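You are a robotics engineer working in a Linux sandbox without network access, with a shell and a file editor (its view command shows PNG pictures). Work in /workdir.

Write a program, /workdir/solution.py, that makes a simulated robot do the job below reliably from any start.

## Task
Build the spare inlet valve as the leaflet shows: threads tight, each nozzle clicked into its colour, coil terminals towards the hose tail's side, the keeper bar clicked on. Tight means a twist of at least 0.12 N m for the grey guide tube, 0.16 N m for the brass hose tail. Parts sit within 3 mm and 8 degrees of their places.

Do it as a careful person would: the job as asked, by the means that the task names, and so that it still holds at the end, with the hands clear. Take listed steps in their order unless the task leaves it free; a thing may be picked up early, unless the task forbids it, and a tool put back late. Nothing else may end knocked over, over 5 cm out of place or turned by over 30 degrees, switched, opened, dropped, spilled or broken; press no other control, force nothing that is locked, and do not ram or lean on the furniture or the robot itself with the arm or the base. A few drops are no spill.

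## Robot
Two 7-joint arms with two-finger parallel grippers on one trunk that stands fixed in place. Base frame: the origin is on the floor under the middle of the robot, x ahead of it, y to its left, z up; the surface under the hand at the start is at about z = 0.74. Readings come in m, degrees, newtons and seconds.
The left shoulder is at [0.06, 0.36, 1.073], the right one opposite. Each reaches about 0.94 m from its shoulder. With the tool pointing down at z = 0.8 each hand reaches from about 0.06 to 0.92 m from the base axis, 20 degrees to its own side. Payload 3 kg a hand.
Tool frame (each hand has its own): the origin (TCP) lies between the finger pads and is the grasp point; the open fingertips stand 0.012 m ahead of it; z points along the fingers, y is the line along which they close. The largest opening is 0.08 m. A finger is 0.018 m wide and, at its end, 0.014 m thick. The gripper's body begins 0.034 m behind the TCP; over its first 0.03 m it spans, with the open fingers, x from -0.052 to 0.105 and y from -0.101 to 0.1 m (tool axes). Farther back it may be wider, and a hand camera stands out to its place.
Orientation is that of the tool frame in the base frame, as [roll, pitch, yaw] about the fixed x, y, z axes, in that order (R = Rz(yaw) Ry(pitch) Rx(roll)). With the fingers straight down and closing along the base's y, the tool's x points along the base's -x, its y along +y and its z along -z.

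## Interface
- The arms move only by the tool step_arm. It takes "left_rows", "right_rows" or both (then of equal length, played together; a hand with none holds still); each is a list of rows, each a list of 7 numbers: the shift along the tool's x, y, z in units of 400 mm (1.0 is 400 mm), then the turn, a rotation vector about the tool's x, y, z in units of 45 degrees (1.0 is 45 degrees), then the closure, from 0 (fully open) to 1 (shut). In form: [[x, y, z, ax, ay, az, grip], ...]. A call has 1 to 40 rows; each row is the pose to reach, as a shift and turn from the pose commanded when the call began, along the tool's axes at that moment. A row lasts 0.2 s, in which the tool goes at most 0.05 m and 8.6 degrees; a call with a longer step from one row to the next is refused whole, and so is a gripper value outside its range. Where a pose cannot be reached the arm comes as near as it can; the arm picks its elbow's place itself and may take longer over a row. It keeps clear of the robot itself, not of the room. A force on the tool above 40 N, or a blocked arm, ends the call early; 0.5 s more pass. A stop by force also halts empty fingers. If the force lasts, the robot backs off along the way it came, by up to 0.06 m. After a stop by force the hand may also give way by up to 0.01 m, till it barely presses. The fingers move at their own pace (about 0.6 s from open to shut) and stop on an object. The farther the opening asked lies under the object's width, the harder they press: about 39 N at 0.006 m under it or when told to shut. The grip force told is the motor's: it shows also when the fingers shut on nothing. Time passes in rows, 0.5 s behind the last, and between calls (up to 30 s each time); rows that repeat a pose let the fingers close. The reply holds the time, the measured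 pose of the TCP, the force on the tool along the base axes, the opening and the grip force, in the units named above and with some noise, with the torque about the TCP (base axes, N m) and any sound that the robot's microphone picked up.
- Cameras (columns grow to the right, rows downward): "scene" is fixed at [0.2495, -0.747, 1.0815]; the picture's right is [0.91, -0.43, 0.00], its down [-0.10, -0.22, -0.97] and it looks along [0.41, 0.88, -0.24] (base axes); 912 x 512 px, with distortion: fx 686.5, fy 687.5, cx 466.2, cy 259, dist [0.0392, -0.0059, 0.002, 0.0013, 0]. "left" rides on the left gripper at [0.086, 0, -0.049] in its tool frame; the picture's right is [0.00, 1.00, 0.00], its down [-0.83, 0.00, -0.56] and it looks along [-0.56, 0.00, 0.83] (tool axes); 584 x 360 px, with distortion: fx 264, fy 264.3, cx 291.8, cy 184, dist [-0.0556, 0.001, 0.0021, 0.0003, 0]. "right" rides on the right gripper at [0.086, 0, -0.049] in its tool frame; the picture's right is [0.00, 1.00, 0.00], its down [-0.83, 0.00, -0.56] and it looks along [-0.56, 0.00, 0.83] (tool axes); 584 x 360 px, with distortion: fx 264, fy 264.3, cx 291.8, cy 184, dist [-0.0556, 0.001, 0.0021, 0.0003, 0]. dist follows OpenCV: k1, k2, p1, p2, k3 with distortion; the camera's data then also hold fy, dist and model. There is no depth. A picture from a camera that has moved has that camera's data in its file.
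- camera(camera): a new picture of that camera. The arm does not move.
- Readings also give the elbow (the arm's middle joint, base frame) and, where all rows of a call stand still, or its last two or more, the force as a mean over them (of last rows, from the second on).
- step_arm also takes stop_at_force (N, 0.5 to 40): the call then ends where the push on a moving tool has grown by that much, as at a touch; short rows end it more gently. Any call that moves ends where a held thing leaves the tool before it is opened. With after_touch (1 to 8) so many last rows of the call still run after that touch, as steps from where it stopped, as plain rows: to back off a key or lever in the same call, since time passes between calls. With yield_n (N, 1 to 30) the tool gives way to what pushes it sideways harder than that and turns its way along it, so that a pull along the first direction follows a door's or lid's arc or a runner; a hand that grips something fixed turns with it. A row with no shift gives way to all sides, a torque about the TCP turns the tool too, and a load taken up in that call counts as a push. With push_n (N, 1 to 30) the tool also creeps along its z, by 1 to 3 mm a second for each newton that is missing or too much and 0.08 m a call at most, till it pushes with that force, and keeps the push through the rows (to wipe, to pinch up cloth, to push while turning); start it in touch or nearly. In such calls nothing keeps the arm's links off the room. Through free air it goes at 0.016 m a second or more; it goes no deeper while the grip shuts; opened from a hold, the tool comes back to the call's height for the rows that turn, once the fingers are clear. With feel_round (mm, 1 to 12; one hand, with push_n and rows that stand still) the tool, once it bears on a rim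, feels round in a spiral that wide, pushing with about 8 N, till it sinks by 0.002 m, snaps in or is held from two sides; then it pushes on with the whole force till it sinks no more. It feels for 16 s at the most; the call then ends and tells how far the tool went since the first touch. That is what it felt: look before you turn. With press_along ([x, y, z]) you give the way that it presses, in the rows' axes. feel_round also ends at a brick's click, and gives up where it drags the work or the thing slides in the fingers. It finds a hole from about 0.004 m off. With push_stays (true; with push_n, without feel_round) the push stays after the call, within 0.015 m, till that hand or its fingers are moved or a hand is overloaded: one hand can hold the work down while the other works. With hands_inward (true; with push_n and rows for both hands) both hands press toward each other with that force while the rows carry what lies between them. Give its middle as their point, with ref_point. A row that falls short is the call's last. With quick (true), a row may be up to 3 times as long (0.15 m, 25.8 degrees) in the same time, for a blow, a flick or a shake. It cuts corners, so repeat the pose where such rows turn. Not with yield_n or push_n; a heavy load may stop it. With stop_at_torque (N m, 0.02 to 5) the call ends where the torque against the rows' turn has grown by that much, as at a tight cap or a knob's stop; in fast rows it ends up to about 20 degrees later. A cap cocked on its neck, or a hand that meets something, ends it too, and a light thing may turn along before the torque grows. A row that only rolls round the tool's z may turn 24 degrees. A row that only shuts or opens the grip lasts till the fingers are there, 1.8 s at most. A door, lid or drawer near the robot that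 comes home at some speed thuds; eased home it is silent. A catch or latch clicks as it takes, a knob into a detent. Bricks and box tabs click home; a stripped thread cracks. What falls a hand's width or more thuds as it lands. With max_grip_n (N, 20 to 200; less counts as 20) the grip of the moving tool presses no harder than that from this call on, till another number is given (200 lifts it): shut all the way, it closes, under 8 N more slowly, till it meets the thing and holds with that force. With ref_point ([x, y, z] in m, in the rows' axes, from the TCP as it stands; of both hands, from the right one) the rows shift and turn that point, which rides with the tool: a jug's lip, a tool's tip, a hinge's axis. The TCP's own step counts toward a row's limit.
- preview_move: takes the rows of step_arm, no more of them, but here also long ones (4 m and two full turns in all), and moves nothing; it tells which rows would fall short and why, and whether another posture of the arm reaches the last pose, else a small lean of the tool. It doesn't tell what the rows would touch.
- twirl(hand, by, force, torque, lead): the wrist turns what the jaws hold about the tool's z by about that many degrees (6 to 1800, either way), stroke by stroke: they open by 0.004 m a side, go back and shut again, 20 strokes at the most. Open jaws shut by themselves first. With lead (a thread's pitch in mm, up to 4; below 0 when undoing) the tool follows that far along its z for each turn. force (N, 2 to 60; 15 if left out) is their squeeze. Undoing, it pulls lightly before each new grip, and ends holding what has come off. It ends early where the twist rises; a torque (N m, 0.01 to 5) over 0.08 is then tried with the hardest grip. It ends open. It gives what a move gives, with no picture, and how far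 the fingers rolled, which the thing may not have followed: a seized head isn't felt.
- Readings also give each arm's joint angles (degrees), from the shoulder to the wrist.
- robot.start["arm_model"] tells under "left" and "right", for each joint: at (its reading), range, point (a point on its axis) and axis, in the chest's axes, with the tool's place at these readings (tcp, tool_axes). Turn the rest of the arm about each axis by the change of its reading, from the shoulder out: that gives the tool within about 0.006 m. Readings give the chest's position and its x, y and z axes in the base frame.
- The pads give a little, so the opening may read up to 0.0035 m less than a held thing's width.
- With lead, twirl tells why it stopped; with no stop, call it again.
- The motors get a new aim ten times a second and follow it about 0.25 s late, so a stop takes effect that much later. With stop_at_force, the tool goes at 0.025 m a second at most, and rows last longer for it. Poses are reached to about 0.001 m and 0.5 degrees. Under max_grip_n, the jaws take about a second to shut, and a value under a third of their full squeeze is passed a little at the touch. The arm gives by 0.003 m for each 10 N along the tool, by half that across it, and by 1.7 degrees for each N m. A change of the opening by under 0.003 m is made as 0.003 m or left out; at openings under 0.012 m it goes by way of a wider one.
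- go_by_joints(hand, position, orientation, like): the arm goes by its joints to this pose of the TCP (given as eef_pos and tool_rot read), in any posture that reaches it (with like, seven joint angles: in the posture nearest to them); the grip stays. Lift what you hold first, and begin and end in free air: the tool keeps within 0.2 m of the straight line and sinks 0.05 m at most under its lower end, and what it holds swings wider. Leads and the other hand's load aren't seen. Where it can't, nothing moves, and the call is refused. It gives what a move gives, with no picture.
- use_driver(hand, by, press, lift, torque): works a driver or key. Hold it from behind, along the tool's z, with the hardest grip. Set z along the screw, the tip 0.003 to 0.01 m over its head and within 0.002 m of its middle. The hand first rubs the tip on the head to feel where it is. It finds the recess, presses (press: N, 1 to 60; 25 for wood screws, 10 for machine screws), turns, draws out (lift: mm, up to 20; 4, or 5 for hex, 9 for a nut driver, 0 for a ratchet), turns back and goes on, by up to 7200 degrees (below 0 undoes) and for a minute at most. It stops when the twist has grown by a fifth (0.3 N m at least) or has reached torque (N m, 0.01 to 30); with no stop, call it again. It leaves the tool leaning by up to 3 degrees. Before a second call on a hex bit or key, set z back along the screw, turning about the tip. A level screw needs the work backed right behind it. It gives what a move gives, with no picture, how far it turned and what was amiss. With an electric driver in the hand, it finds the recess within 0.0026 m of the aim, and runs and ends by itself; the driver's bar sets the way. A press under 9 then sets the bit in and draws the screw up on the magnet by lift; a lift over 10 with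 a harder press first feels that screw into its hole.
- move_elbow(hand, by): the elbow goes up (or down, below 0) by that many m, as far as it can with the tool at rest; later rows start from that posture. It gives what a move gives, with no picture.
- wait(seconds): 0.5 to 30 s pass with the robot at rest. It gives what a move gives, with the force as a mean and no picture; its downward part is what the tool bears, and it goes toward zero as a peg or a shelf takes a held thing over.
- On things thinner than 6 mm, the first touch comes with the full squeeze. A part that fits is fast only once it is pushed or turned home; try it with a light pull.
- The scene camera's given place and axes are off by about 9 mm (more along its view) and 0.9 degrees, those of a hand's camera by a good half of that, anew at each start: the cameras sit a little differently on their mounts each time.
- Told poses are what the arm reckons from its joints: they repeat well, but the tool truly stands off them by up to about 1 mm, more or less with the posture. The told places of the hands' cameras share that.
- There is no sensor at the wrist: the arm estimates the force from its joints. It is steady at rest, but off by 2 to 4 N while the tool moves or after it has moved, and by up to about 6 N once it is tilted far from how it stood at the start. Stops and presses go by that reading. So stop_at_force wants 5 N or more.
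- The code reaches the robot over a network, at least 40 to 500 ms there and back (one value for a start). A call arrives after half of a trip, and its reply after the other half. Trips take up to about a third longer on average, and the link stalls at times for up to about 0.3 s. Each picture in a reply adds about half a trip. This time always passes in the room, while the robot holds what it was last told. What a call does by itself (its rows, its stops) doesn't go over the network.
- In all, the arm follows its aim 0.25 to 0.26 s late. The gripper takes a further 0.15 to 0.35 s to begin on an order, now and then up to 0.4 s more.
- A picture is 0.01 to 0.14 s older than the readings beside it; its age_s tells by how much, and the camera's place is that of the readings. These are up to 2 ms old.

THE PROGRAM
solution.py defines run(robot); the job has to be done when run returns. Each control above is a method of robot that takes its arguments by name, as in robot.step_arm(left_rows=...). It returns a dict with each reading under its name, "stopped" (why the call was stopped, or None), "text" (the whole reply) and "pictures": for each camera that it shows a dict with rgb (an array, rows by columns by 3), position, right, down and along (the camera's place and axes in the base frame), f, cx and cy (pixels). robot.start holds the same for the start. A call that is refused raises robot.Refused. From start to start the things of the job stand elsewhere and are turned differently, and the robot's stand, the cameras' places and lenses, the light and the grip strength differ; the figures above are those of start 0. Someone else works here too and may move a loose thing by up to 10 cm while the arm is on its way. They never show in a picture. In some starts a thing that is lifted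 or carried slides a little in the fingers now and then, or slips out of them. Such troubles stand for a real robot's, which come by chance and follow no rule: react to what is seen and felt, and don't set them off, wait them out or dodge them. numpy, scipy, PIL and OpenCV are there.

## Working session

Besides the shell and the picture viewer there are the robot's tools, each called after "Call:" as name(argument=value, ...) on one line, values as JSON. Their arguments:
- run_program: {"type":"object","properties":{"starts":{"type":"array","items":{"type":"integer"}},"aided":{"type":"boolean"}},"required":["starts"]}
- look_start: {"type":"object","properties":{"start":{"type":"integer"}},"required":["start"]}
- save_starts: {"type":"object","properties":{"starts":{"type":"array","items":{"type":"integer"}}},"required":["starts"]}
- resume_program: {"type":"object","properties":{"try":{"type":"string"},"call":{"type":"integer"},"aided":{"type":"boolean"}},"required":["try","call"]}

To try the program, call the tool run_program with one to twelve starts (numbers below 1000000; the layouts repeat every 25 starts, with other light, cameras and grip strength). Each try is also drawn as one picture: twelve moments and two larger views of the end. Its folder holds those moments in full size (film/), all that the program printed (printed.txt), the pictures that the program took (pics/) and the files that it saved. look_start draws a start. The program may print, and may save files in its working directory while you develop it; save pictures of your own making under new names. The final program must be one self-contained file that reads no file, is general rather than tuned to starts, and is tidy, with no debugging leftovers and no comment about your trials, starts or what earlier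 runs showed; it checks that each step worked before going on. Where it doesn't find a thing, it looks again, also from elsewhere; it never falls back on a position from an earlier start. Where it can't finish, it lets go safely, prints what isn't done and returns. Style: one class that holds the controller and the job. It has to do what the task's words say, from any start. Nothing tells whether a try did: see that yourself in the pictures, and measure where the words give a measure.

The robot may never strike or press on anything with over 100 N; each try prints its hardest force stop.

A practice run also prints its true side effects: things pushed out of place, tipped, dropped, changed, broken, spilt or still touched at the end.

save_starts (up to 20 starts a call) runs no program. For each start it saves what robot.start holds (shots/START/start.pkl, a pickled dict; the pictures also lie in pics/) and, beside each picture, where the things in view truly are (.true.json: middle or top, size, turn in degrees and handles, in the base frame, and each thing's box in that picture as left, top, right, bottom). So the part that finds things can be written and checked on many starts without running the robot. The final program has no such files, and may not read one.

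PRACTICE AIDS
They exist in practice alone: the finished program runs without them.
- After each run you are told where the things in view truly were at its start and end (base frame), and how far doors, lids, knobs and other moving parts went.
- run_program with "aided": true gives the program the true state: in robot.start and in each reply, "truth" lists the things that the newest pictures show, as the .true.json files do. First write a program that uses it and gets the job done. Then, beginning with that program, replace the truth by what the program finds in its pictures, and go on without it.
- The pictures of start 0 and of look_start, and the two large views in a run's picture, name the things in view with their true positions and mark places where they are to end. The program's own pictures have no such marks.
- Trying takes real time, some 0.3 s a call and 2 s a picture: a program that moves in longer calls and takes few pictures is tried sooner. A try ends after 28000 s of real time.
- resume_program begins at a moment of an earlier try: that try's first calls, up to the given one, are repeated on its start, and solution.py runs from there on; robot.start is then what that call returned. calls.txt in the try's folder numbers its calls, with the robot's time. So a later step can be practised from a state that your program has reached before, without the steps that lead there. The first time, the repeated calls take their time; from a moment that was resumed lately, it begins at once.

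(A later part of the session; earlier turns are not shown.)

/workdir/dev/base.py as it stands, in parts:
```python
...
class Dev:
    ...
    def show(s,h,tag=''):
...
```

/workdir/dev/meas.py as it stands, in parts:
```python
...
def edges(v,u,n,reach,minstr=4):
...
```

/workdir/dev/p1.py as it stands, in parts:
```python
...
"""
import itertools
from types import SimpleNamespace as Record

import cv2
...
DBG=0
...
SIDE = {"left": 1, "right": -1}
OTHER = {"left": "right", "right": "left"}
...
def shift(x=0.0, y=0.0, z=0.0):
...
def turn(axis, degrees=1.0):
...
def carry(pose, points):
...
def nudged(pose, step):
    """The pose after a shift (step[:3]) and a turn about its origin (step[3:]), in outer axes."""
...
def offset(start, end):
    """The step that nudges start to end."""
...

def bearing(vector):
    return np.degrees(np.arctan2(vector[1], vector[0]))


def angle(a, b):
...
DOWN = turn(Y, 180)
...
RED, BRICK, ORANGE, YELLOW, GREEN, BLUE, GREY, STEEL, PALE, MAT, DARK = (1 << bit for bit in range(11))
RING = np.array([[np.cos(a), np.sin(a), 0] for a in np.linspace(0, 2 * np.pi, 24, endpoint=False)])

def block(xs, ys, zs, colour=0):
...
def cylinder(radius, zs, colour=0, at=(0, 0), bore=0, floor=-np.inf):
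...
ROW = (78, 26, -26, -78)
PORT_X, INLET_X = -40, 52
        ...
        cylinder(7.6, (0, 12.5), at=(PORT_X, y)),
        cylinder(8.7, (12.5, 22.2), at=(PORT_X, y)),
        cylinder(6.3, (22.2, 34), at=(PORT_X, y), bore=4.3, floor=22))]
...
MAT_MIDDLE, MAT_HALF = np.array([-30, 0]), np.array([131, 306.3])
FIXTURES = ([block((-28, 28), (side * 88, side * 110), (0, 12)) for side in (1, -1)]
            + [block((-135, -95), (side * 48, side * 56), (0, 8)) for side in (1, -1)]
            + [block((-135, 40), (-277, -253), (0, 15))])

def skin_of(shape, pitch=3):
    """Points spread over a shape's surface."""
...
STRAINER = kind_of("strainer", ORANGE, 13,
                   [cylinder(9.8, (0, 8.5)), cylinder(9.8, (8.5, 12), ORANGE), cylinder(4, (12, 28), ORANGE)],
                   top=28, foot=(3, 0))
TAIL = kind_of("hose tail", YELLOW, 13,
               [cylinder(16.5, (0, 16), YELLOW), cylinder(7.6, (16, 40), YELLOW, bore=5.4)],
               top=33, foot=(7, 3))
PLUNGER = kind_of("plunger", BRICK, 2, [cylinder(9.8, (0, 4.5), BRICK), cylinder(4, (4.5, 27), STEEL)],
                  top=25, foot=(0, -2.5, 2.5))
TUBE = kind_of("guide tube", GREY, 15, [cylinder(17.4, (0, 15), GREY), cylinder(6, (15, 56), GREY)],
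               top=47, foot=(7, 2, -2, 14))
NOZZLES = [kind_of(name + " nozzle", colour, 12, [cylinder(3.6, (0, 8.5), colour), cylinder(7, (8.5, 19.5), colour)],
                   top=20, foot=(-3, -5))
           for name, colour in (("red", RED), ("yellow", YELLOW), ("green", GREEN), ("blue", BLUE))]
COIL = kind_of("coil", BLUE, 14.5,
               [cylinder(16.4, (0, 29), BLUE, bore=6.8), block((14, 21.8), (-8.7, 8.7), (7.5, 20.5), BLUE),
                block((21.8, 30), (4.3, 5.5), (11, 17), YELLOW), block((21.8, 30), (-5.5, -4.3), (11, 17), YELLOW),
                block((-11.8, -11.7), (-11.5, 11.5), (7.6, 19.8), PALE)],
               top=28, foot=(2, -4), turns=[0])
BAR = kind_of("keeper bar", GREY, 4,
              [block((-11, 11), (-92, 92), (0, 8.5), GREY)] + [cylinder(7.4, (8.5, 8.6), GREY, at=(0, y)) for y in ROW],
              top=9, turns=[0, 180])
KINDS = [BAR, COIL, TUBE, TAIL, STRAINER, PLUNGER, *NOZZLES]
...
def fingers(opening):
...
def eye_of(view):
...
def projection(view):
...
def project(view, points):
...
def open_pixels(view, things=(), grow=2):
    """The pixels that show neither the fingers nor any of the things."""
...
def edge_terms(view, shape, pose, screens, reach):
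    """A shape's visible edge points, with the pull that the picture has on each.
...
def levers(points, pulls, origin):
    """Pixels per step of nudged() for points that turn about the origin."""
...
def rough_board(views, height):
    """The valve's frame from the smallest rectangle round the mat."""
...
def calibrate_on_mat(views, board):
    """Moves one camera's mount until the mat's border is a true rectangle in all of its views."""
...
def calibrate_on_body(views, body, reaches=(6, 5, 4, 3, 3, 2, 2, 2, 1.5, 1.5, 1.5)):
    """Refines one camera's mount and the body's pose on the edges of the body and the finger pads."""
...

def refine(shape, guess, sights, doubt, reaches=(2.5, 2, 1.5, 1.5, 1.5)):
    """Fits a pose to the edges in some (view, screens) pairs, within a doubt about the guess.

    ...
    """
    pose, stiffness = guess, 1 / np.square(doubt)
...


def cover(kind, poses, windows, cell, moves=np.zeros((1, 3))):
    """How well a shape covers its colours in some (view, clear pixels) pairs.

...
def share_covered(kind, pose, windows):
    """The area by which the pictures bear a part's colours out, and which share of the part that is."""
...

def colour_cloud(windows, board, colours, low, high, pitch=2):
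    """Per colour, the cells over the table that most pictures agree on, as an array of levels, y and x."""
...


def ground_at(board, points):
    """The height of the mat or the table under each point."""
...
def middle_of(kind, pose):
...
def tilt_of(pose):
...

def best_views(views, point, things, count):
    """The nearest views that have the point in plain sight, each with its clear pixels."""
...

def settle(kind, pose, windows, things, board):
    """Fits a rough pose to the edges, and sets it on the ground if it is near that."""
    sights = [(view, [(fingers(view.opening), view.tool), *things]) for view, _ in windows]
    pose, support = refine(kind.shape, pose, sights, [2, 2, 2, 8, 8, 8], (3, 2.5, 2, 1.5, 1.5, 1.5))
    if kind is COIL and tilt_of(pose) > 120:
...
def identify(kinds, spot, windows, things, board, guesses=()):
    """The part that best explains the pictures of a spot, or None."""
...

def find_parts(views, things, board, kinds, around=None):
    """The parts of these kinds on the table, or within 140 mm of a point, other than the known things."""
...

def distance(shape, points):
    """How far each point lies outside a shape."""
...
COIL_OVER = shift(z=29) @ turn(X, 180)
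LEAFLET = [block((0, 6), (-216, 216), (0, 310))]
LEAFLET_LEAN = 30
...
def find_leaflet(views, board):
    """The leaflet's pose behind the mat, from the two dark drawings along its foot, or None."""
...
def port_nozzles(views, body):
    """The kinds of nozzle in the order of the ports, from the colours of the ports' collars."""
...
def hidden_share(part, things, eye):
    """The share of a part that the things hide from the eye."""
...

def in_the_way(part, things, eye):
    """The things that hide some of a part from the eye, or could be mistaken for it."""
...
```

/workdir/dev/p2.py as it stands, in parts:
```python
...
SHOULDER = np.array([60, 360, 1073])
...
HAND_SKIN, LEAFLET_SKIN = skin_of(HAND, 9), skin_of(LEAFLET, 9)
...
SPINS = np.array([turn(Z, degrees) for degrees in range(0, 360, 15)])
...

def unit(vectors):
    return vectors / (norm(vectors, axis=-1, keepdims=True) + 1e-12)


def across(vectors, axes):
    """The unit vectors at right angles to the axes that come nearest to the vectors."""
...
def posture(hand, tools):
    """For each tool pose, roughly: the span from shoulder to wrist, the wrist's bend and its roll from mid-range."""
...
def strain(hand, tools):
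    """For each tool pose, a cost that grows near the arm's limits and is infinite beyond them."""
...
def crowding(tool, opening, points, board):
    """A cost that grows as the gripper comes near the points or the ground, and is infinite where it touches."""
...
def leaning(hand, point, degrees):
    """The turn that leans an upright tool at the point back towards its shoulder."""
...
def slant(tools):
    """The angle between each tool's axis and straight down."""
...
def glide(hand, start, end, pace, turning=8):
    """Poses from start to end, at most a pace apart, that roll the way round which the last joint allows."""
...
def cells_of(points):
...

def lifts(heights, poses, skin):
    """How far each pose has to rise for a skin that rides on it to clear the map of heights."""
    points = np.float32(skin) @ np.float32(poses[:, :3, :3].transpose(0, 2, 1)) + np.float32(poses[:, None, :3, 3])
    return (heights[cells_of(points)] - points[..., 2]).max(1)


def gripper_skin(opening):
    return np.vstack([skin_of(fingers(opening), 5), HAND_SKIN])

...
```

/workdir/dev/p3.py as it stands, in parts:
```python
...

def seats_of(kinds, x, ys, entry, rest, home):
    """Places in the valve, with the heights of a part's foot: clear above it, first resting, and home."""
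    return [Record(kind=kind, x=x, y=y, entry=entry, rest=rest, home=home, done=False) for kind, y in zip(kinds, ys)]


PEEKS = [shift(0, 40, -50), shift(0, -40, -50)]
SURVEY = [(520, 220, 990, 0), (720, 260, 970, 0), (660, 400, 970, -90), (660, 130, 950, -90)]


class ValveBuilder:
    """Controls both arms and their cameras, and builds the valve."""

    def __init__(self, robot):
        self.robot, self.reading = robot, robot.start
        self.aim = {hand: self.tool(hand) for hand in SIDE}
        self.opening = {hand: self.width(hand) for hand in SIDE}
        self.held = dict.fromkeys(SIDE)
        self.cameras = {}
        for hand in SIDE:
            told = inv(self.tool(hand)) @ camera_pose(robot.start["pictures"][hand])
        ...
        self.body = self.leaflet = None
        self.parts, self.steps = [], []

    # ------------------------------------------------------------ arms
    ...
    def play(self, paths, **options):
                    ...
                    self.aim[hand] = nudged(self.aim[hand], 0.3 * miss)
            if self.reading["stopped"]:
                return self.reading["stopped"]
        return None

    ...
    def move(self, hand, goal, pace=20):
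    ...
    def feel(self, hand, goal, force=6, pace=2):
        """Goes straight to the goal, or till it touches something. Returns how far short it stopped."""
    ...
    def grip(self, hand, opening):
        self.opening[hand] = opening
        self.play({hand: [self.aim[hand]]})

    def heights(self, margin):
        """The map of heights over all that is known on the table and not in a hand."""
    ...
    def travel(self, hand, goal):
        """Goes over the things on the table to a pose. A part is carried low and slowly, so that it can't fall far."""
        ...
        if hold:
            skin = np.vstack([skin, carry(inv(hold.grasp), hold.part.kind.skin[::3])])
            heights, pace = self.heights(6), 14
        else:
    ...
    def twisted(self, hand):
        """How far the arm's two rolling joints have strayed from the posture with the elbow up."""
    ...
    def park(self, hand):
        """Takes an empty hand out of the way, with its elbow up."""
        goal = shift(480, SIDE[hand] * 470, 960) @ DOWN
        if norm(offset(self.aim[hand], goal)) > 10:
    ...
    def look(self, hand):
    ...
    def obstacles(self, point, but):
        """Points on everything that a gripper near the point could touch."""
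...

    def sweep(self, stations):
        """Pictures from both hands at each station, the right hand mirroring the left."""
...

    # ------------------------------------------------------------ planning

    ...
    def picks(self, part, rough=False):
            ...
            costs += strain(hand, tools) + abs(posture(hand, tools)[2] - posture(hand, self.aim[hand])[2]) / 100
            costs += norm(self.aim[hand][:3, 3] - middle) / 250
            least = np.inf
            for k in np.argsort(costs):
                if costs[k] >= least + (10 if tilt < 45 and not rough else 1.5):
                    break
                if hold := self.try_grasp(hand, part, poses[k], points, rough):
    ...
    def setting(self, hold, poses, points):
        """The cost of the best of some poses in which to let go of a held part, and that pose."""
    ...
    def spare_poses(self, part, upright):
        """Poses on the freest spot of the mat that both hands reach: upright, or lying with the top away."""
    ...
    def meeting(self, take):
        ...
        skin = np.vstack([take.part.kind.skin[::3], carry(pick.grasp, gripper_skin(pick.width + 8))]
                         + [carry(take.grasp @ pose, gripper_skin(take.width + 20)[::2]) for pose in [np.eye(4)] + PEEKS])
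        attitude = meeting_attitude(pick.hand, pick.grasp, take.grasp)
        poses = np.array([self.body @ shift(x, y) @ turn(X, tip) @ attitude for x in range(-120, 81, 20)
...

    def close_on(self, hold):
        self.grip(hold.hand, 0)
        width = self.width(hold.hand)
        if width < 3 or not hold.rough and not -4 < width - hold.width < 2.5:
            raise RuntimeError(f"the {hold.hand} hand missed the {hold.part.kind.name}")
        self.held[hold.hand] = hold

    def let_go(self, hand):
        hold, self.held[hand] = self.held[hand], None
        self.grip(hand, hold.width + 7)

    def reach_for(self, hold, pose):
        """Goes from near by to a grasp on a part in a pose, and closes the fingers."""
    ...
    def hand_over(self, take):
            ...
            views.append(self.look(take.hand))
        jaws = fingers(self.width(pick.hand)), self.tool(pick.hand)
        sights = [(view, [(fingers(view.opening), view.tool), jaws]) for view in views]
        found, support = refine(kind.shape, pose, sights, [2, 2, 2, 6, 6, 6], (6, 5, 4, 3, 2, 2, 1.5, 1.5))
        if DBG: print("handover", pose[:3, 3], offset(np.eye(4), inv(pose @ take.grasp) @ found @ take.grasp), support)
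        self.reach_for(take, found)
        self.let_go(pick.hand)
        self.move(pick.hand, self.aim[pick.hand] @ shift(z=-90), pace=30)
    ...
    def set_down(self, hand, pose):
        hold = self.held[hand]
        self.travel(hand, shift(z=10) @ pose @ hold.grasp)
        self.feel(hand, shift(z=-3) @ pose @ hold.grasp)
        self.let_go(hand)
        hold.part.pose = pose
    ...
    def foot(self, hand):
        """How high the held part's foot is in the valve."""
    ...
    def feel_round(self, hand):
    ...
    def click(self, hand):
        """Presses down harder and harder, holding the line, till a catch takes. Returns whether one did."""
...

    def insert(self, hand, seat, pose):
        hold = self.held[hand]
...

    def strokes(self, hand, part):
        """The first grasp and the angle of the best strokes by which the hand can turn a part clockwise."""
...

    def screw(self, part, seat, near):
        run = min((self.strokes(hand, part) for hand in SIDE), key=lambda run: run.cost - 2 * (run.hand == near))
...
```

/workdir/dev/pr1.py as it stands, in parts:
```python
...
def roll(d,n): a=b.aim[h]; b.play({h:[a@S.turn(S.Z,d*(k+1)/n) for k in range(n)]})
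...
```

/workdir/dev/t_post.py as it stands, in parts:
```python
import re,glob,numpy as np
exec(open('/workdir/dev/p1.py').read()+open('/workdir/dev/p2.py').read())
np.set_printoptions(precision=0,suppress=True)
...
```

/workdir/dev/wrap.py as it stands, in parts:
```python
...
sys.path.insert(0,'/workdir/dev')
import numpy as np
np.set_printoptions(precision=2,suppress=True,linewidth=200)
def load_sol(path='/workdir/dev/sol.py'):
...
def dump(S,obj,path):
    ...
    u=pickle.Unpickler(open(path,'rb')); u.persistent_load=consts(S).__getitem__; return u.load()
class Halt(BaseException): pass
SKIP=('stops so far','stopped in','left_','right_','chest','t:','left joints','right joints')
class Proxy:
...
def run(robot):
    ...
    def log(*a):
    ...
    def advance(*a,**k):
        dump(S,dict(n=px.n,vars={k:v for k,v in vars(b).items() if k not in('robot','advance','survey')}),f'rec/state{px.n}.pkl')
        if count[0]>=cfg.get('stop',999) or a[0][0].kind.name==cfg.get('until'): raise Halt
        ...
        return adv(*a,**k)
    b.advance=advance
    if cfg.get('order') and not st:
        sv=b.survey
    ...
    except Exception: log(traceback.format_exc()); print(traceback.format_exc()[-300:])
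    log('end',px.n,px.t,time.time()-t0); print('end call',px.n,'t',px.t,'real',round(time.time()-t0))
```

View /workdir/tmp/a.png

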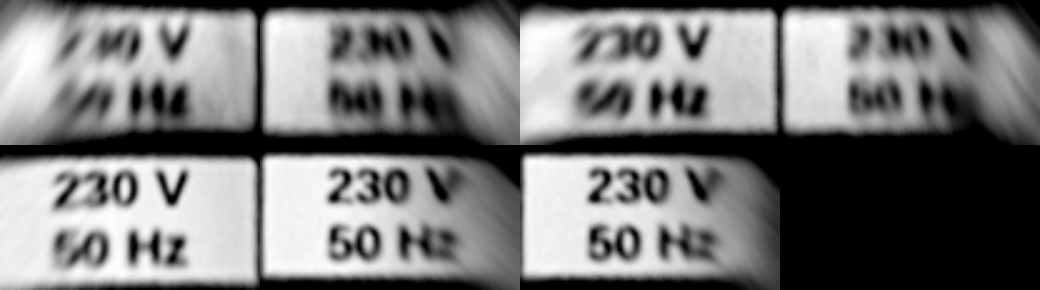

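```bash
cd /workdir; cp -r dev/p1.py dev/p2.py dev/p3.py tmp/; python3 - <<'EOF'
p=open('dev/p1.py').read()
def rep(a,b,n=1):
    global p
    assert p.count(a)>=1,a
    p=p.replace(a,b)
def cut(a,b,new):
    global p
    i=p.index(a); j=p.index(b,i) if b else len(p); p=p[:i]+new+p[j:]
rep("RING = np.array(","WARM = RED | BRICK | ORANGE | YELLOW\nHUES = WARM | GREEN | BLUE\nRING = np.array(")
rep("cylinder(8.7, (12.5, 22.2), at=(PORT_X, y))","cylinder(8.7, (12.5, 22.2), HUES, at=(PORT_X, y))")
rep("(side * 88, side * 110), (0, 12))","(side * 88, side * 110), (0, 12), WARM)")
rep("(side * 48, side * 56), (0, 8))","(side * 48, side * 56), (0, 8), WARM)")
rep("(-277, -253), (0, 15))","(-277, -253), (0, 15), WARM)")
rep("LEAFLET = [block((0, 6), (-216, 216), (0, 310))]","LEAFLET = [block((0, 6), (-216, 216), (0, 310), HUES | GREY)]")
rep('''def bearing(vector):''','''def unit(vectors):
    return vectors / (norm(vectors, axis=-1, keepdims=True) + 1e-12)


def bearing(vector):''')
cut("def refine(","def cover(",'''def refine(shape, guess, sights, doubt, reaches=(2.5, 2, 1.5, 1.5, 1.5), frame=np.eye(4)):
    """Fits a pose to the edges in some (view, screens) pairs, within a doubt about the guess along a frame's axes.

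    Returns the pose and how well the edges bear it out, from 0 to 1.
    """
    axes = np.kron(np.eye(2), frame[:3, :3])
    pose, stiffness = guess, axes / np.square(doubt) @ axes.T
    for reach in reaches:
        points, pulls, offsets, weights = map(np.concatenate, zip(*[
            edge_terms(view, shape, pose, screens, reach) for view, screens in sights]))
        if len(points) < 12:
            return pose, 0.0
        slopes = levers(points, pulls, pose[:3, 3])
        step = np.linalg.solve(slopes.T @ (slopes * weights[:, None]) + stiffness,
                               slopes.T @ (weights * offsets) - stiffness @ offset(guess, pose))
        pose = nudged(pose, step)
    return pose, weights.mean()


def sights_of(views, things):
    return [(view, [(fingers(view.opening), view.tool), *things]) for view in views]


def mimics(things, colour):
    """The solids among the things that could be taken for something of a colour."""
    return [([solid], pose) for shape, pose in things for solid in shape
            if solid.colour & (WARM if colour & WARM else colour)]


def window(view, things, point, colour):
    """A view, with the pixels in which none of the things hides or mimics something of a colour at a point."""
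    ends = np.array([point, point + 5 * unit(eye_of(view)[:3, 3] - point)])
    nearer = [([solid], pose) for shape, pose in things for solid in shape
              if np.diff(distance([solid], carry(inv(pose), ends))) < 0]
    return view, open_pixels(view, nearer + mimics(things, colour), grow=1)


''')
cut("def colour_cloud(","def ground_at(",'''def locate(kind, pose, views, things, spans, doubt, frame=np.eye(4)):
    """Finds a part near a pose: by its colours within (least, most) shifts along a frame's axes, then by its edges.

    Returns the pose and the share of the part that its colours bear out.
    """
    windows = [window(view, things, middle_of(kind, pose), kind.colour) for view in views]
    moves = np.array(list(itertools.product(*(np.arange(low, high + 0.5) for low, high in spans)))) @ frame[:3, :3].T
    scores = cover(kind, [pose], windows, kind.size / 60, moves)[0][0]
    pose = shift(*moves[np.argmax(scores - 0.004 * abs(scores).max() * norm(moves, axis=1))]) @ pose
    pose, support = refine(kind.shape, pose, sights_of(views, things), doubt, (3, 2.5, 2, 1.5, 1.5, 1.5), frame)
    if DBG: locate.support = support
    return pose, share_covered(kind, pose, windows)[1]


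LEVELS = np.array([-5, 2, 8, 15, 25, 35, 45])
CELLS = np.stack(np.meshgrid(LEVELS, np.arange(-480, 480, 2), np.arange(-230, 300, 2), indexing="ij")[::-1], -1,
                 dtype=np.float32)


def colour_cloud(views, things, board, colour):
    """Which cells over the table most pictures show in a colour that none of the things explains."""
    seen, found = np.zeros((2, *CELLS.shape[:3]), np.uint8)
    rows, columns = np.float32(np.indices(CELLS.shape[1:3]))
    for view in views:
        shown = np.uint8(view.bits & colour > 0) & open_pixels(view, mimics(things, colour))
        marked = open_pixels(view, things) + 2 * shown
        for k, corner in enumerate(CELLS[:, 0, 0]):
            matrix = projection(view) @ board @ np.c_[[2, 0, 0, 0], [0, 2, 0, 0], [*corner, 1]]
            layer = cv2.warpPerspective(marked, matrix, rows.shape[::-1], flags=cv2.WARP_INVERSE_MAP)
            a, b, c = np.float32(matrix[2])
            layer *= abs(a * columns + b * rows + c - 215) < 215
            seen[k] += layer > 0
            found[k] += layer > 1
    return (found >= 2) & (found >= 0.66 * seen)


''')
cut("def best_views(","def settle(",'''def best_windows(views, things, point, colour, count=4):
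    """The nearest views that have the point in plain sight, each with its clear pixels."""
    chosen = []
    for view in sorted(views, key=lambda view: norm(eye_of(view)[:3, 3] - point)):
        column, row = np.int32(project(view, point))
        if 8 < column < view.rgb.shape[1] - 8 and 8 < row < view.rgb.shape[0] - 8 and len(chosen) < count:
            clear = window(view, things, point, colour)[1]
            if clear[row - 6:row + 7, column - 6:column + 7].mean() > 0.5:
                chosen.append((view, clear))
    return chosen


''')
rep("    sights = [(view, [(fingers(view.opening), view.tool), *things]) for view, _ in windows]\n","    sights = sights_of([view for view, _ in windows], things)\n")
cut("def find_parts(","def distance(",'''def find_parts(views, things, board):
    """The parts on the table, other than the known things."""
    things, parts = list(things), []
    for colour in dict.fromkeys(kind.colour for kind in KINDS):
        cloud, blanks = colour_cloud(views, things, board, colour), 0
        while blanks < 6:
            mass = cv2.GaussianBlur(np.float32(cloud.sum(0)), (0, 0), 3)
            peak = np.unravel_index(mass.argmax(), mass.shape)
            if mass[peak] < 0.12:
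                break
            near = norm(CELLS[0, ..., :2] - CELLS[0][peak][:2], axis=-1) < 14
            spot = carry(board, CELLS[cloud & near].mean(0))
            part = identify([kind for kind in KINDS if kind.colour == colour], spot,
                            best_windows(views, things, spot, colour), things, board)
            if DBG: print(colour, mass[peak].round(2), spot.round(), part and (part.kind.name, "%.2f %.2f"%(part.share,part.support)))
            cloud &= ~near
            if part:
                parts.append(part)
                things.append((part.kind.shape, part.pose))
                cloud &= colour_cloud(views, things, board, colour)
            else:
                blanks += 1
    return parts


''')
cut("def in_the_way(",None,'''def label_vote(view, pose):
    """How much better a coil's label reads the right way up than upside down, or 0 if it doesn't show."""
    if angle(carry(inv(pose), eye_of(view)[:3, 3])[:2] @ np.eye(2, 3), -X) > 45:
        return 0
    ink = np.zeros((44, 72), np.float32)
    for word, left, right, top in (("230", 9, 42, 2), ("V", 48, 63, 2), ("50", 9, 31, 25), ("Hz", 37, 62, 25)):
        glyphs = cv2.putText(np.zeros((80, 200), np.uint8), word, (5, 60), cv2.FONT_HERSHEY_SIMPLEX, 2, 255, 7)
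        x, y, width, height = cv2.boundingRect(glyphs)
        ink[top:top + 15, left:right] = cv2.resize(glyphs[y:y + height, x:x + width], (right - left, 15),
                                                   interpolation=cv2.INTER_AREA)
    label = (16.5 * np.array([turn(Z, degrees)[:3, 0] for degrees in np.linspace(135, 225, 104)])
             + np.linspace(22, 7.5, 58)[:, None, None] * Z)
    light = cv2.remap(view.rgb, np.float32(project(view, carry(pose, label))), None, cv2.INTER_CUBIC).sum(2)
    light = np.log(np.maximum(light, np.percentile(light[8:-8, 20:-20], 2)).clip(0) + 10)
    light, text = (cv2.GaussianBlur(image, (0, 0), blur) - cv2.GaussianBlur(image, (0, 0), 6)
                   for image, blur in ((light, 0.5), (-ink, 1.8)))
    upright, over = (cv2.matchTemplate(light, way, cv2.TM_CCOEFF_NORMED).max() for way in (text, cv2.flip(text, -1)))
    return upright - over if max(upright, over) > 0.5 else 0
''')
open('dev/p1.py','w').write(p)

p=open('dev/p2.py').read()
cut("def unit(","def across(","")
cut("def lifts(","def gripper_skin(",'''def lifts(heights, poses, skin):
    """How far each pose has to rise for a skin that rides on it to clear the map of heights."""
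    clouds = (carry(np.float32(pose), skin) for pose in poses)
    return np.array([(heights[cells_of(points)] - points[:, 2]).max() for points in clouds])


''')
rep("    return np.vstack([skin_of(fingers(opening), 5), HAND_SKIN])","    return np.float32(np.vstack([skin_of(fingers(opening), 5), HAND_SKIN]))")
open('dev/p2.py','w').write(p)

p=open('dev/p3.py').read()
cut("def seats_of(","class ValveBuilder",'''def seats_of(kinds, x, ys, entry, rest, home):
    """Places in the valve, with the heights of a part's foot: clear above it, first resting, and home."""
    return [Record(kind=kind, x=x, y=y, entry=entry, rest=rest, home=home, done=False) for kind, y in zip(kinds, ys)]


def station(hand, x, y, z, yaw):
    """A pose with the tool down, given for the left hand and mirrored for the right."""
    return shift(x, SIDE[hand] * y, z) @ turn(Z, SIDE[hand] * yaw) @ DOWN


TIGHT = {TAIL.name: 0.16, TUBE.name: 0.12}
PEEKS = [shift(0, 40, -50), shift(0, -40, -50)]
SURVEY = [(520, 220, 990, 0), (720, 260, 970, 0), (660, 400, 970, -90), (660, 130, 950, -90)]
SEARCHES = [[(770, 330, 920, 0), (800, 230, 920, 70), (620, 300, 920, 50), (690, 100, 920, 20), (520, 90, 920, -20)],
            [(790, 450, 900, -60), (560, 450, 900, -50), (500, 330, 900, 30), (580, 220, 900, -130),
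             (770, 170, 900, -70), (610, 60, 890, -45), (680, 200, 890, -100)]]


''')
rep("        self.parts, self.steps = [], []\n","        self.parts, self.steps, self.misses = [], [], []\n")
rep('''            if self.reading["stopped"]:
                return self.reading["stopped"]
''','''            for hand, hold in self.held.items():
                if hold and (self.width(hand) < 2.5 or not hold.rough and abs(self.width(hand) - hold.width) > 3):
                    raise RuntimeError(f"the {hold.part.kind.name} slipped in the {hand} hand")
            if self.reading["stopped"]:
                return self.reading["stopped"]
''')
rep('''        self.opening[hand] = opening
        self.play({hand: [self.aim[hand]]})
''','''        self.opening[hand] = opening
        if self.play({hand: [self.aim[hand]]}):
            self.play({hand: [self.aim[hand]]})
''')
rep("heights, pace = self.heights(6), 14","heights, pace = self.heights(6) + 4, 14")
rep("skin = np.vstack([skin, carry(inv(hold.grasp), hold.part.kind.skin[::3])])","skin = np.vstack([skin, carry(inv(hold.grasp), hold.part.kind.skin[::3])], dtype=np.float32)")
rep("goal = shift(480, SIDE[hand] * 470, 960) @ DOWN","goal = station(hand, 480, 470, 960, 0)")
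cut("    def sweep(","    # ------------------------------------------------------------ planning",'''    def sweep(self):
        """Wide pictures of the table from both hands."""
        views, aside = [], 20 * np.sin(len(self.misses) * np.array([1, 2, 0, 3]))
        self.opening = dict.fromkeys(SIDE, 80)
        for place in SURVEY:
            goals = {hand: station(hand, *place + aside) for hand in SIDE}
            if self.play({hand: glide(hand, self.aim[hand], goal, 45) + [goal] * 2 for hand, goal in goals.items()}):
                raise RuntimeError("the arms were stopped while looking round")
            views += [self.look(hand) for hand in SIDE]
        return views

    def tour(self, hand, tools):
        """Pictures from one hand at some poses, each moved where needed to be within reach and clear of things."""
        self.park(OTHER[hand])
        self.opening[hand], views = 80, []
        for tool in tools:
            while np.isinf(strain(hand, tool)) and tool[0, 3] > 500:
                tool = shift(-8, 8 * np.sign(SIDE[hand] * SHOULDER[1] - tool[1, 3])) @ tool
            self.travel(hand, shift(z=max(lifts(self.heights(14), [tool], gripper_skin(80))[0], 0)) @ tool)
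            views.append(self.look(hand))
        return views

    def valve_views(self, hand):
        return self.tour(hand, [self.body @ station(hand, x, y, 129, yaw)
                                for x, y, yaw in ((-25, 0, -80), (-45, -20, 0), (-25, -20, 60))])

    def survey(self):
        """Finds the valve, calibrates both cameras on it and finds the parts."""
        for camera in self.cameras.values():
            camera.mount[:] = camera.told
        views = self.sweep()
        board = rough_board(views, 751)
        if board is None:
            raise RuntimeError("the work board was not found")
        boards = {hand: calibrate_on_mat([view for view in views if view.hand == hand], board) for hand in SIDE}
        self.body = boards["left"]
        self.leaflet = find_leaflet(views, self.body)
        if self.leaflet is None:
            self.leaflet = self.body @ shift(125, 0, -11) @ turn(Y, LEAFLET_LEAN)
        for hand in ("right", "left"):
            wide = [view for view in views if view.hand == hand][-1]
            views += self.valve_views(hand)
            boards[hand], support = calibrate_on_body([wide] + views[-3:], boards[hand])
            if DBG: print("body", hand, boards[hand][:3, 3], support)
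        if norm(offset(boards["left"], boards["right"])) > 3:
            raise RuntimeError("the two cameras disagree on the valve body's place")
        self.body = nudged(boards["left"], offset(boards["left"], boards["right"]) / 2)
        self.steps = [seats_of([STRAINER], INLET_X, [0], 46, 22, 22), seats_of([TAIL], INLET_X, [0], 60, 29, 23.3),
                      seats_of([PLUNGER] * 4, 0, ROW, 46, 28, 28), seats_of([TUBE] * 4, 0, ROW, 66, 28.5, 24.3),
                      seats_of(port_nozzles(views, self.body), PORT_X, ROW, 45, 31, 25.5),
                      seats_of([COIL] * 4, 0, ROW, 91, 39.3, 39.3), seats_of([BAR], 0, [0], 91, 74, 69.5)]
        self.take_stock(views)

    def missing(self):
        """The names of the parts that the valve needs and that have not been found."""
        needed = Counter(seat.kind.name for step in self.steps for seat in step)
        return list(needed - Counter(part.kind.name for part in self.parts))

    def take_stock(self, views):
        """Finds the loose parts in the pictures, and looks from more places while one is missing."""
        for places in [[]] + SEARCHES:
            for hand in SIDE if places else []:
                views = views + self.tour(hand, [station(hand, *place) for place in places])
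            self.parts = [part for part in self.parts if part.seat]
            self.parts += find_parts(views, self.things(), self.body)
            if DBG: print("missing", self.missing())
            if not self.missing():
                return

    def viewpoint(self, hand, part, hover):
        """A pose from which the camera sees the part from another side than it does from the hover pose."""
        middle, mount = middle_of(part.kind, part.pose), self.cameras[hand].mount
        points, things, best = self.obstacles(middle, part), self.things(part), (np.inf, hover @ shift(0, 40, -40))
        for lean, spin, gap in itertools.product((0, 15, 30), SPINS, (100, 62)):
            tool = shift(*middle) @ leaning(hand, middle, lean) @ spin @ DOWN @ shift(z=-gap)
            eyes = [(pose @ mount)[:3, 3] for pose in (tool, hover)]
            cost = strain(hand, tool) + lean / 10 + (max(45 - angle(eyes[0] - middle, eyes[1] - middle), 0) / 10) ** 2
            cost += abs(posture(hand, tool)[2] - posture(hand, hover)[2]) / 60 + abs(gap - 62) / 20
            if part.kind is COIL:
                cost += min(abs(bearing(-carry(inv(part.pose), eye))) / 20 for eye in eyes) ** 2
            if cost < best[0]:
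                cost += crowding(shift(z=-15) @ tool, self.opening[hand], points, self.body)
                best = min(best, (cost + 8 * hidden_share(part, things, eyes[0]), tool), key=lambda option: option[0])
        return best[1]

    def inspect(self, hand, part, hover):
        """Measures a loose part's pose from close by, and ends at the hover pose."""
        views, kind, middle = [], part.kind, middle_of(part.kind, part.pose)
        for tool in (self.viewpoint(hand, part, hover), hover):
            self.travel(hand, tool)
            views.append(self.look(hand))
        things = self.things(part)
        found = identify([kind], middle, [window(view, things, middle, kind.colour) for view in views],
                         things, self.body, [part.pose])
        if found is None:
            raise RuntimeError(f"the {kind.name} is not where it was")
        if DBG: print("inspect", found.share, found.support, offset(part.pose, found.pose), [label_vote(view, found.pose) for view in views if kind is COIL])
        part.pose = found.pose
        if kind is COIL and sum(label_vote(view, part.pose) for view in views) < -0.1:
            part.pose = part.pose @ COIL_OVER

    def review(self, seats):
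        """Looks at the parts in these seats. One that doesn't sit right counts as loose, or not tight, again."""
        hand = min(SIDE, key=lambda hand: norm(self.aim[hand][:2, 3] - self.body[:2, 3]))
        views = self.valve_views(hand)
        for part in [part for part in self.parts if any(part.seat is seat for seat in seats)]:
            pose, share = locate(part.kind, part.pose, views, self.things(part), [(-3, 3), (-3, 3), (-3, 9)],
                                 [1, 1, 2, 3, 3, 8 if part.kind is COIL else 1])
            miss = offset(part.pose, pose)
            gap = norm(middle_of(part.kind, pose) - middle_of(part.kind, part.pose))
            if DBG: print("review", part.kind.name, miss, gap, share, locate.support)
            if share < 0.45 or gap > 2.4 or abs(miss[5]) > 5:
                print(f"The {part.kind.name} does not sit right.")
                part.seat.done = False
                if part.kind.name not in TIGHT or share < 0.45 or gap > 7:
                    part.pose, part.seat = pose, None

''')
rep('''            costs += norm(self.aim[hand][:3, 3] - middle) / 250
''','''            costs += norm(self.aim[hand][:3, 3] - middle) / 250
            for miss in self.misses:
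                alike = np.exp(-norm(tools[:, :3, :3] - miss[:3, :3], axis=(1, 2)) ** 2 / 0.2)
                costs += (norm(tools[:, :3, 3] - miss[:3, 3], axis=1) < 15) * (2 + 8 * alike)
''')
cut("    def close_on(","    def reach_for(",'''    def close_on(self, hold):
        self.grip(hold.hand, 0)
        width = self.width(hold.hand)
        if width < 3 or not hold.rough and not -4 < width - hold.width < 2.5:
            raise RuntimeError(f"the {hold.hand} hand missed the {hold.part.kind.name}")
        self.held[hold.hand], hold.width = hold, width

    def let_go(self, hand):
        self.held[hand] = None
        self.grip(hand, min(self.width(hand) + 8, 80))

''')
cut("        jaws = fingers(self.width(pick.hand))","        self.reach_for(take, found)",'''        jaws = fingers(self.width(pick.hand)), self.tool(pick.hand)
        found, share = locate(kind, pose, views, [jaws], [(-7, 7), (-1, 1), (-4, 8)], [2, 1, 2, 4, 8, 4], jaws[1])
        if DBG: print("handover", pose[:3, 3], offset(inv(jaws[1]) @ pose, inv(jaws[1]) @ found), share, locate.support)
        if share < 0.5:
            raise RuntimeError(f"the {kind.name} has shifted in the {pick.hand} hand")
''')
rep('''        self.travel(hand, shift(z=10) @ pose @ hold.grasp)
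        self.feel(hand, shift(z=-3) @ pose @ hold.grasp)
''','''        self.travel(hand, shift(z=12) @ pose @ hold.grasp)
        self.feel(hand, shift(z=-5) @ pose @ hold.grasp)
''')
rep("for pose in [np.eye(4)] + PEEKS])\n        attitude","for pose in [np.eye(4)] + PEEKS],\n                         dtype=np.float32)\n        attitude")
cut("    def insert(self","    def strokes(",'''    def look_at_held(self, hand, play):
        """Corrects the grasp where the picture shows the part off it by more than the play."""
        hold, view = self.held[hand], self.look(hand)
        pose, share = locate(hold.part.kind, view.tool @ inv(hold.grasp), [view], self.things(hold.part),
                             [(0, 0), (0, 0), (-6, 12)], [0.7, 0.2, 2, 0.3, 3, 0.3], view.tool)
        slip = offset(inv(hold.grasp), inv(view.tool) @ pose)
        if DBG: print("in hand", slip, share, locate.support)
        if share < 0.5:
            raise RuntimeError(f"the {hold.part.kind.name} has shifted in the {hand} hand")
        hold.grasp = inv(nudged(inv(hold.grasp), slip * (abs(slip) > play * np.array([1, 1, 0.5, 3, 3, 3]))))

    def insert(self, hand, seat, pose):
        """Lowers the held part into its seat, feeling for that if it bears on the rim, and clicks it in if need be."""
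        hold, lift = self.held[hand], shift(z=seat.entry - seat.home)
        self.travel(hand, lift @ pose @ hold.grasp)
        for play in (1.4, 0, 0):
            self.look_at_held(hand, play)
            self.move(hand, lift @ pose @ hold.grasp, pace=10)
            self.feel(hand, shift(z=-3) @ pose @ hold.grasp)
            if DBG: print("foot", self.foot(hand), seat.rest)
            if self.foot(hand) > seat.rest + 2.2:
                self.feel_round(hand)
                self.feel(hand, shift(z=seat.home - 3 - self.foot(hand)) @ self.aim[hand])
                if DBG: print("foot", self.foot(hand), seat.rest)
            if self.foot(hand) < seat.rest + 2.5 and (seat.kind not in NOZZLES + [BAR] or self.click(hand)):
                if DBG: print("foot", self.foot(hand), seat.home)
                self.let_go(hand)
                hold.part.pose, hold.part.seat = pose, seat
                return
            self.move(hand, shift(z=seat.entry - self.foot(hand)) @ self.aim[hand], pace=5)
        raise RuntimeError(f"the {seat.kind.name} did not go into its seat")

''')
cut("    def screw(self",None,'''    def roll(self, hand, grasp, spins, opening):
        """Sets the fingers to an opening, then turns the hand clockwise about the axis of the part in the grasp."""
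        self.opening[hand] = opening
        axis = self.aim[hand] @ (DOWN if slant(grasp) < 1 else inv(grasp))
        if stopped := self.play({hand: [axis @ turn(Z, -spin) @ inv(axis) @ self.aim[hand] for spin in spins]}):
            raise RuntimeError(f"the {hand} hand was stopped while screwing ({stopped})")

    def twist(self, hand, run):
        """Turns the part a little farther, and returns the twist that the wrist is rid of as the fingers open."""
        self.roll(hand, run.grasp, [0, 5, 8, 10, 11, 12], 0)
        loaded = self.reading[hand + "_torque"][2]
        self.grip(hand, run.width + 9)
        return loaded - self.reading[hand + "_torque"][2]

    def screw(self, part):
        """Runs a part down its thread, stroke by stroke, until it twice takes the twist that counts as tight."""
        run = min((self.strokes(hand, part) for hand in SIDE),
                  key=lambda run: run.cost + norm(self.aim[run.hand][:3, 3] - part.pose[:3, 3]) / 200)
        if np.isinf(run.cost):
            raise RuntimeError(f"there is no room to turn the {part.kind.name}")
        hand, depth, proofs = run.hand, part.seat.rest - part.seat.home, 0
        if DBG: print("strokes", hand, run.angle, slant(run.grasp))
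        self.park(OTHER[hand])
        self.opening[hand] = run.width + 9
        self.travel(hand, shift(z=depth) @ part.pose @ run.grasp)
        spins = np.linspace(0, run.angle, int(run.angle / (23 if slant(run.grasp) < 1 else 8)) + 2)
        for turned in range(run.angle, 2600, run.angle):
            self.roll(hand, run.grasp, spins, 0)
            self.roll(hand, run.grasp, -spins, run.width + 9)
            left = depth - turned / 215
            start = shift(z=max(left, 0)) @ part.pose @ run.grasp
            self.move(hand, start, pace=10)
            if left < 0:
                twists = [self.twist(hand, run) for _ in range(3)]
                if DBG: print("twist", turned, np.array(twists))
                proofs += sum(twist >= TIGHT[part.kind.name] for twist in twists)
                if proofs >= 2:
                    return
                self.move(hand, start, pace=10)
        raise RuntimeError(f"the {part.kind.name} does not get tight")

    def choose(self, seats):
        """The loose part that is easiest to fit next: its first hold, and its seat."""
        options = [(part, seat) for seat in seats for part in self.parts if not part.seat and part.kind is seat.kind
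                   and (seat is seats[0] or part.kind in NOZZLES)]
        if not options:
            raise RuntimeError(f"no {seats[0].kind.name} was found")
        best, goal = Record(cost=np.inf), None
        for part, seat in sorted(options, key=lambda option: tilt_of(option[0].pose) > 45):
            route = self.route(part, seat)
            if route.cost < best.cost:
                best, goal = route, seat
            if best.cost < 8:
                break
        if goal is None:
            raise RuntimeError(f"the {options[0][0].kind.name} cannot be reached")
        return best.hold.giver or best.hold, goal

    def transfer(self, seats):
        """Moves one part into one of the seats, or to a place from which that can be done."""
        pick, seat = self.choose(seats)
        part, hover = pick.part, pick.part.pose @ pick.grasp @ shift(0, pick.drag, -40)
        self.misses.append(part.pose @ pick.grasp)
        self.park(OTHER[pick.hand])
        if self.twisted(pick.hand) > 42:
            self.park(pick.hand)
        self.opening[pick.hand] = min(pick.width + 24, 80)
        self.inspect(pick.hand, part, hover)
        self.misses.pop()
        route = self.route(part, seat)
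        if np.isinf(route.cost):
            raise RuntimeError(f"the {part.kind.name} cannot be reached")
        pick = route.hold.giver or route.hold
        if DBG: print("route", part.kind.name, part.pose[:3, 3], tilt_of(part.pose), route.cost, pick.hand, "rough" * pick.rough, "handover" * bool(route.hold.giver), "seat" * bool(route.seat))
        self.park(OTHER[pick.hand])
        self.misses.append(part.pose @ pick.grasp)
        hover = part.pose @ pick.grasp @ shift(0, pick.drag, -40)
        if norm(offset(self.aim[pick.hand], hover)) > 15:
            self.opening[pick.hand] = pick.width + pick.slack
            self.travel(pick.hand, hover)
        self.reach_for(pick, part.pose)
        if route.hold.giver:
            self.hand_over(route.hold)
        self.misses.pop()
        if route.seat:
            self.insert(route.hold.hand, route.seat, route.pose)
        else:
            self.set_down(route.hold.hand, route.pose)

    def advance(self, seats):
        """Does the next thing towards filling the seats."""
        if not any(part.seat is seat for part in self.parts for seat in seats):
            self.transfer(seats)
        for part in self.parts:
            if part.seat and not part.seat.done:
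                if part.kind.name in TIGHT:
                    self.screw(part)
                part.seat.done = True

    def clear_hands(self):
        """Takes both hands out of the way. A part that is still held is put down on the mat first."""
        for hand, hold in self.held.items():
            if hold and (self.width(hand) < 2.5 or self.held[OTHER[hand]] and not hold.giver):
                self.held[hand] = None
            elif hold:
                hold.rough = True
        for hand in sorted(SIDE, key=lambda hand: bool(self.held[hand])):
            if hold := self.held[hand]:
                poses = self.spare_poses(hold.part, bool(hold.giver) or tilt_of(hold.part.pose) < 45)
                pose = self.setting(hold, poses, self.obstacles(poses[0][:3, 3], hold.part))[1]
                self.set_down(hand, poses[0] if pose is None else pose)
            elif self.opening[hand] == 0:
                self.let_go(hand)
            if self.aim[hand][2, 3] < 900:
                self.feel(hand, self.aim[hand] @ shift(z=-35), force=20, pace=5)
            if self.leaflet is not None:
                self.park(hand)

    def assemble(self):
        """Takes the leaflet's steps in their order, and looks at each before the next."""
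        for step in self.steps:
            for _ in range(25):
                if seats := [seat for seat in step if not seat.done]:
                    self.advance(seats)
                elif any(step is checked for checked in self.checked):
                    break
                else:
                    self.review(step)
                    if all(seat.done for seat in step):
                        self.checked.append(step)
            else:
                raise RuntimeError(f"the {step[0].kind.name} does not stay in its seat")

    def build(self):
        for attempt in range(12):
            try:
                if attempt:
                    self.clear_hands()
                if not self.steps:
                    self.survey()
                elif attempt:
                    self.take_stock(self.sweep())
                self.assemble()
                break
            except (RuntimeError, self.robot.Refused) as mishap:
                print(f"Mishap: {mishap}.")
                if DBG: self.mishap()
        self.clear_hands()
        left = Counter(seat.kind.name for step in self.steps for seat in step if not seat.done)
        print(f"Not done: {dict(left) or 'all of it'}." if left or not self.steps else "The valve is built.")


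def run(robot):
    ValveBuilder(robot).build()
''')
rep("self.parts, self.steps, self.misses = [], [], []","self.parts, self.steps, self.checked, self.misses = [], [], [], []")
open('dev/p3.py','w').write(p)
p=open('dev/p1.py').read()
rep("import itertools\n","import itertools\nfrom collections import Counter\n")
open('dev/p1.py','w').write(p)
w=open('dev/wrap.py').read()
w=w.replace("    b.advance=advance\n","""    b.advance=advance; nm=[0]
    def mishap():
        nm[0]+=1; dump(S,dict(n=px.n,vars={k:v for k,v in vars(b).items() if k not in SK}),f'rec/state{px.n}.pkl'); log(f'MISHAP at {px.n}')
        if nm[0]>=cfg.get('mishaps',5): raise Halt
    b.mishap=mishap
""").replace("if k not in('robot','advance','survey')","if k not in SK").replace("class Halt","SK=('robot','advance','survey','mishap')\nclass Halt")
w=w.replace("print('end call',px.n,'t',px.t,'real',round(time.time()-t0))","import resource; print('mishaps',nm[0],'done',sum(s.done for q in b.steps for s in q),'real',round(time.time()-t0),'MB',resource.getrusage(0).ru_maxrss//1024)")
w=w.replace("import numpy as np\n","import numpy as np, cv2\ncv2.setNumThreads(1)\n")
open('dev/wrap.py','w').write(w)
EOF
cat dev/t_det.py | head -30
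```

```text
from data import *
import p1 as S
np.set_printoptions(precision=1,suppress=True,linewidth=200)
C=pickle.load(open('/workdir/dev/cals.pkl','rb')); ims=[]
ks=[int(a) for a in sys.argv[1:] if a[0]!="v"] or STARTS; S.DBG=("v" in sys.argv)+2*("vv" in sys.argv)
H={'strainer':14,'plunger':13.5,'guide tube':28,'coil':15}
for k in ks:
    V,M,told,T=load(S,k)
    for h in M: M[h][:]=C[k][h][0]
    B=C[k]['left'][2]; t0=time.time()
    L=S.find_leaflet(V,B); t1=time.time()
    things=[(S.BODY,B),(S.FIXTURES,B),(S.LEAFLET,L)]
    P=S.find_parts(V,things,B,S.KINDS)
    msg=[];used=set()
    for t in T:
        c=np.array(t['centre'])*1e3
        cand=[(S.norm(S.carry(p.pose,[6.75*(p.kind is S.COIL),0,H.get(p.kind.name,10)])-c),i) for i,p in enumerate(P) if all(w in t['name'] for w in p.kind.name.split())]
        d,i=min(cand or [(999,0)])
        if d>10: msg.append(f"MISSING {t['name']} {c}"); continue
        p=P[i]; dt=S.tilt_of(p.pose)-t['tilt']; dy=S.wrapped(S.bearing(p.pose[:,0])-t['yaw']-90) if p.kind is S.COIL and t['tilt']==0 else 0
        if d>1.8 or abs(dt)>5 or abs(dy)>4: msg.append(f"{p.kind.name} d{d:.1f} tilt {t['tilt']}{dt:+.0f} yaw{dy:+.0f}")
    n=[sum(p.kind is q for p in P) for q in S.KINDS]
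    print(k,'%.1f %.1fs'%(t1-t0,time.time()-t1),n,'OK' if n==[1,4,4,1,1,4,1,1,1,1] else 'BAD','min share %.2f sup %.2f'%(min(p.share for p in P),min(p.support for p in P)),msg)
    ims=[draw(S,V[i],things+[(p.kind.shape,p.pose) for p in P],2,[(S.fingers(80),V[i].tool)])[::-1,::-1] for i in (2,3,4,5)]
mont(ims,2,'/workdir/tmp/a.png',.8)
```

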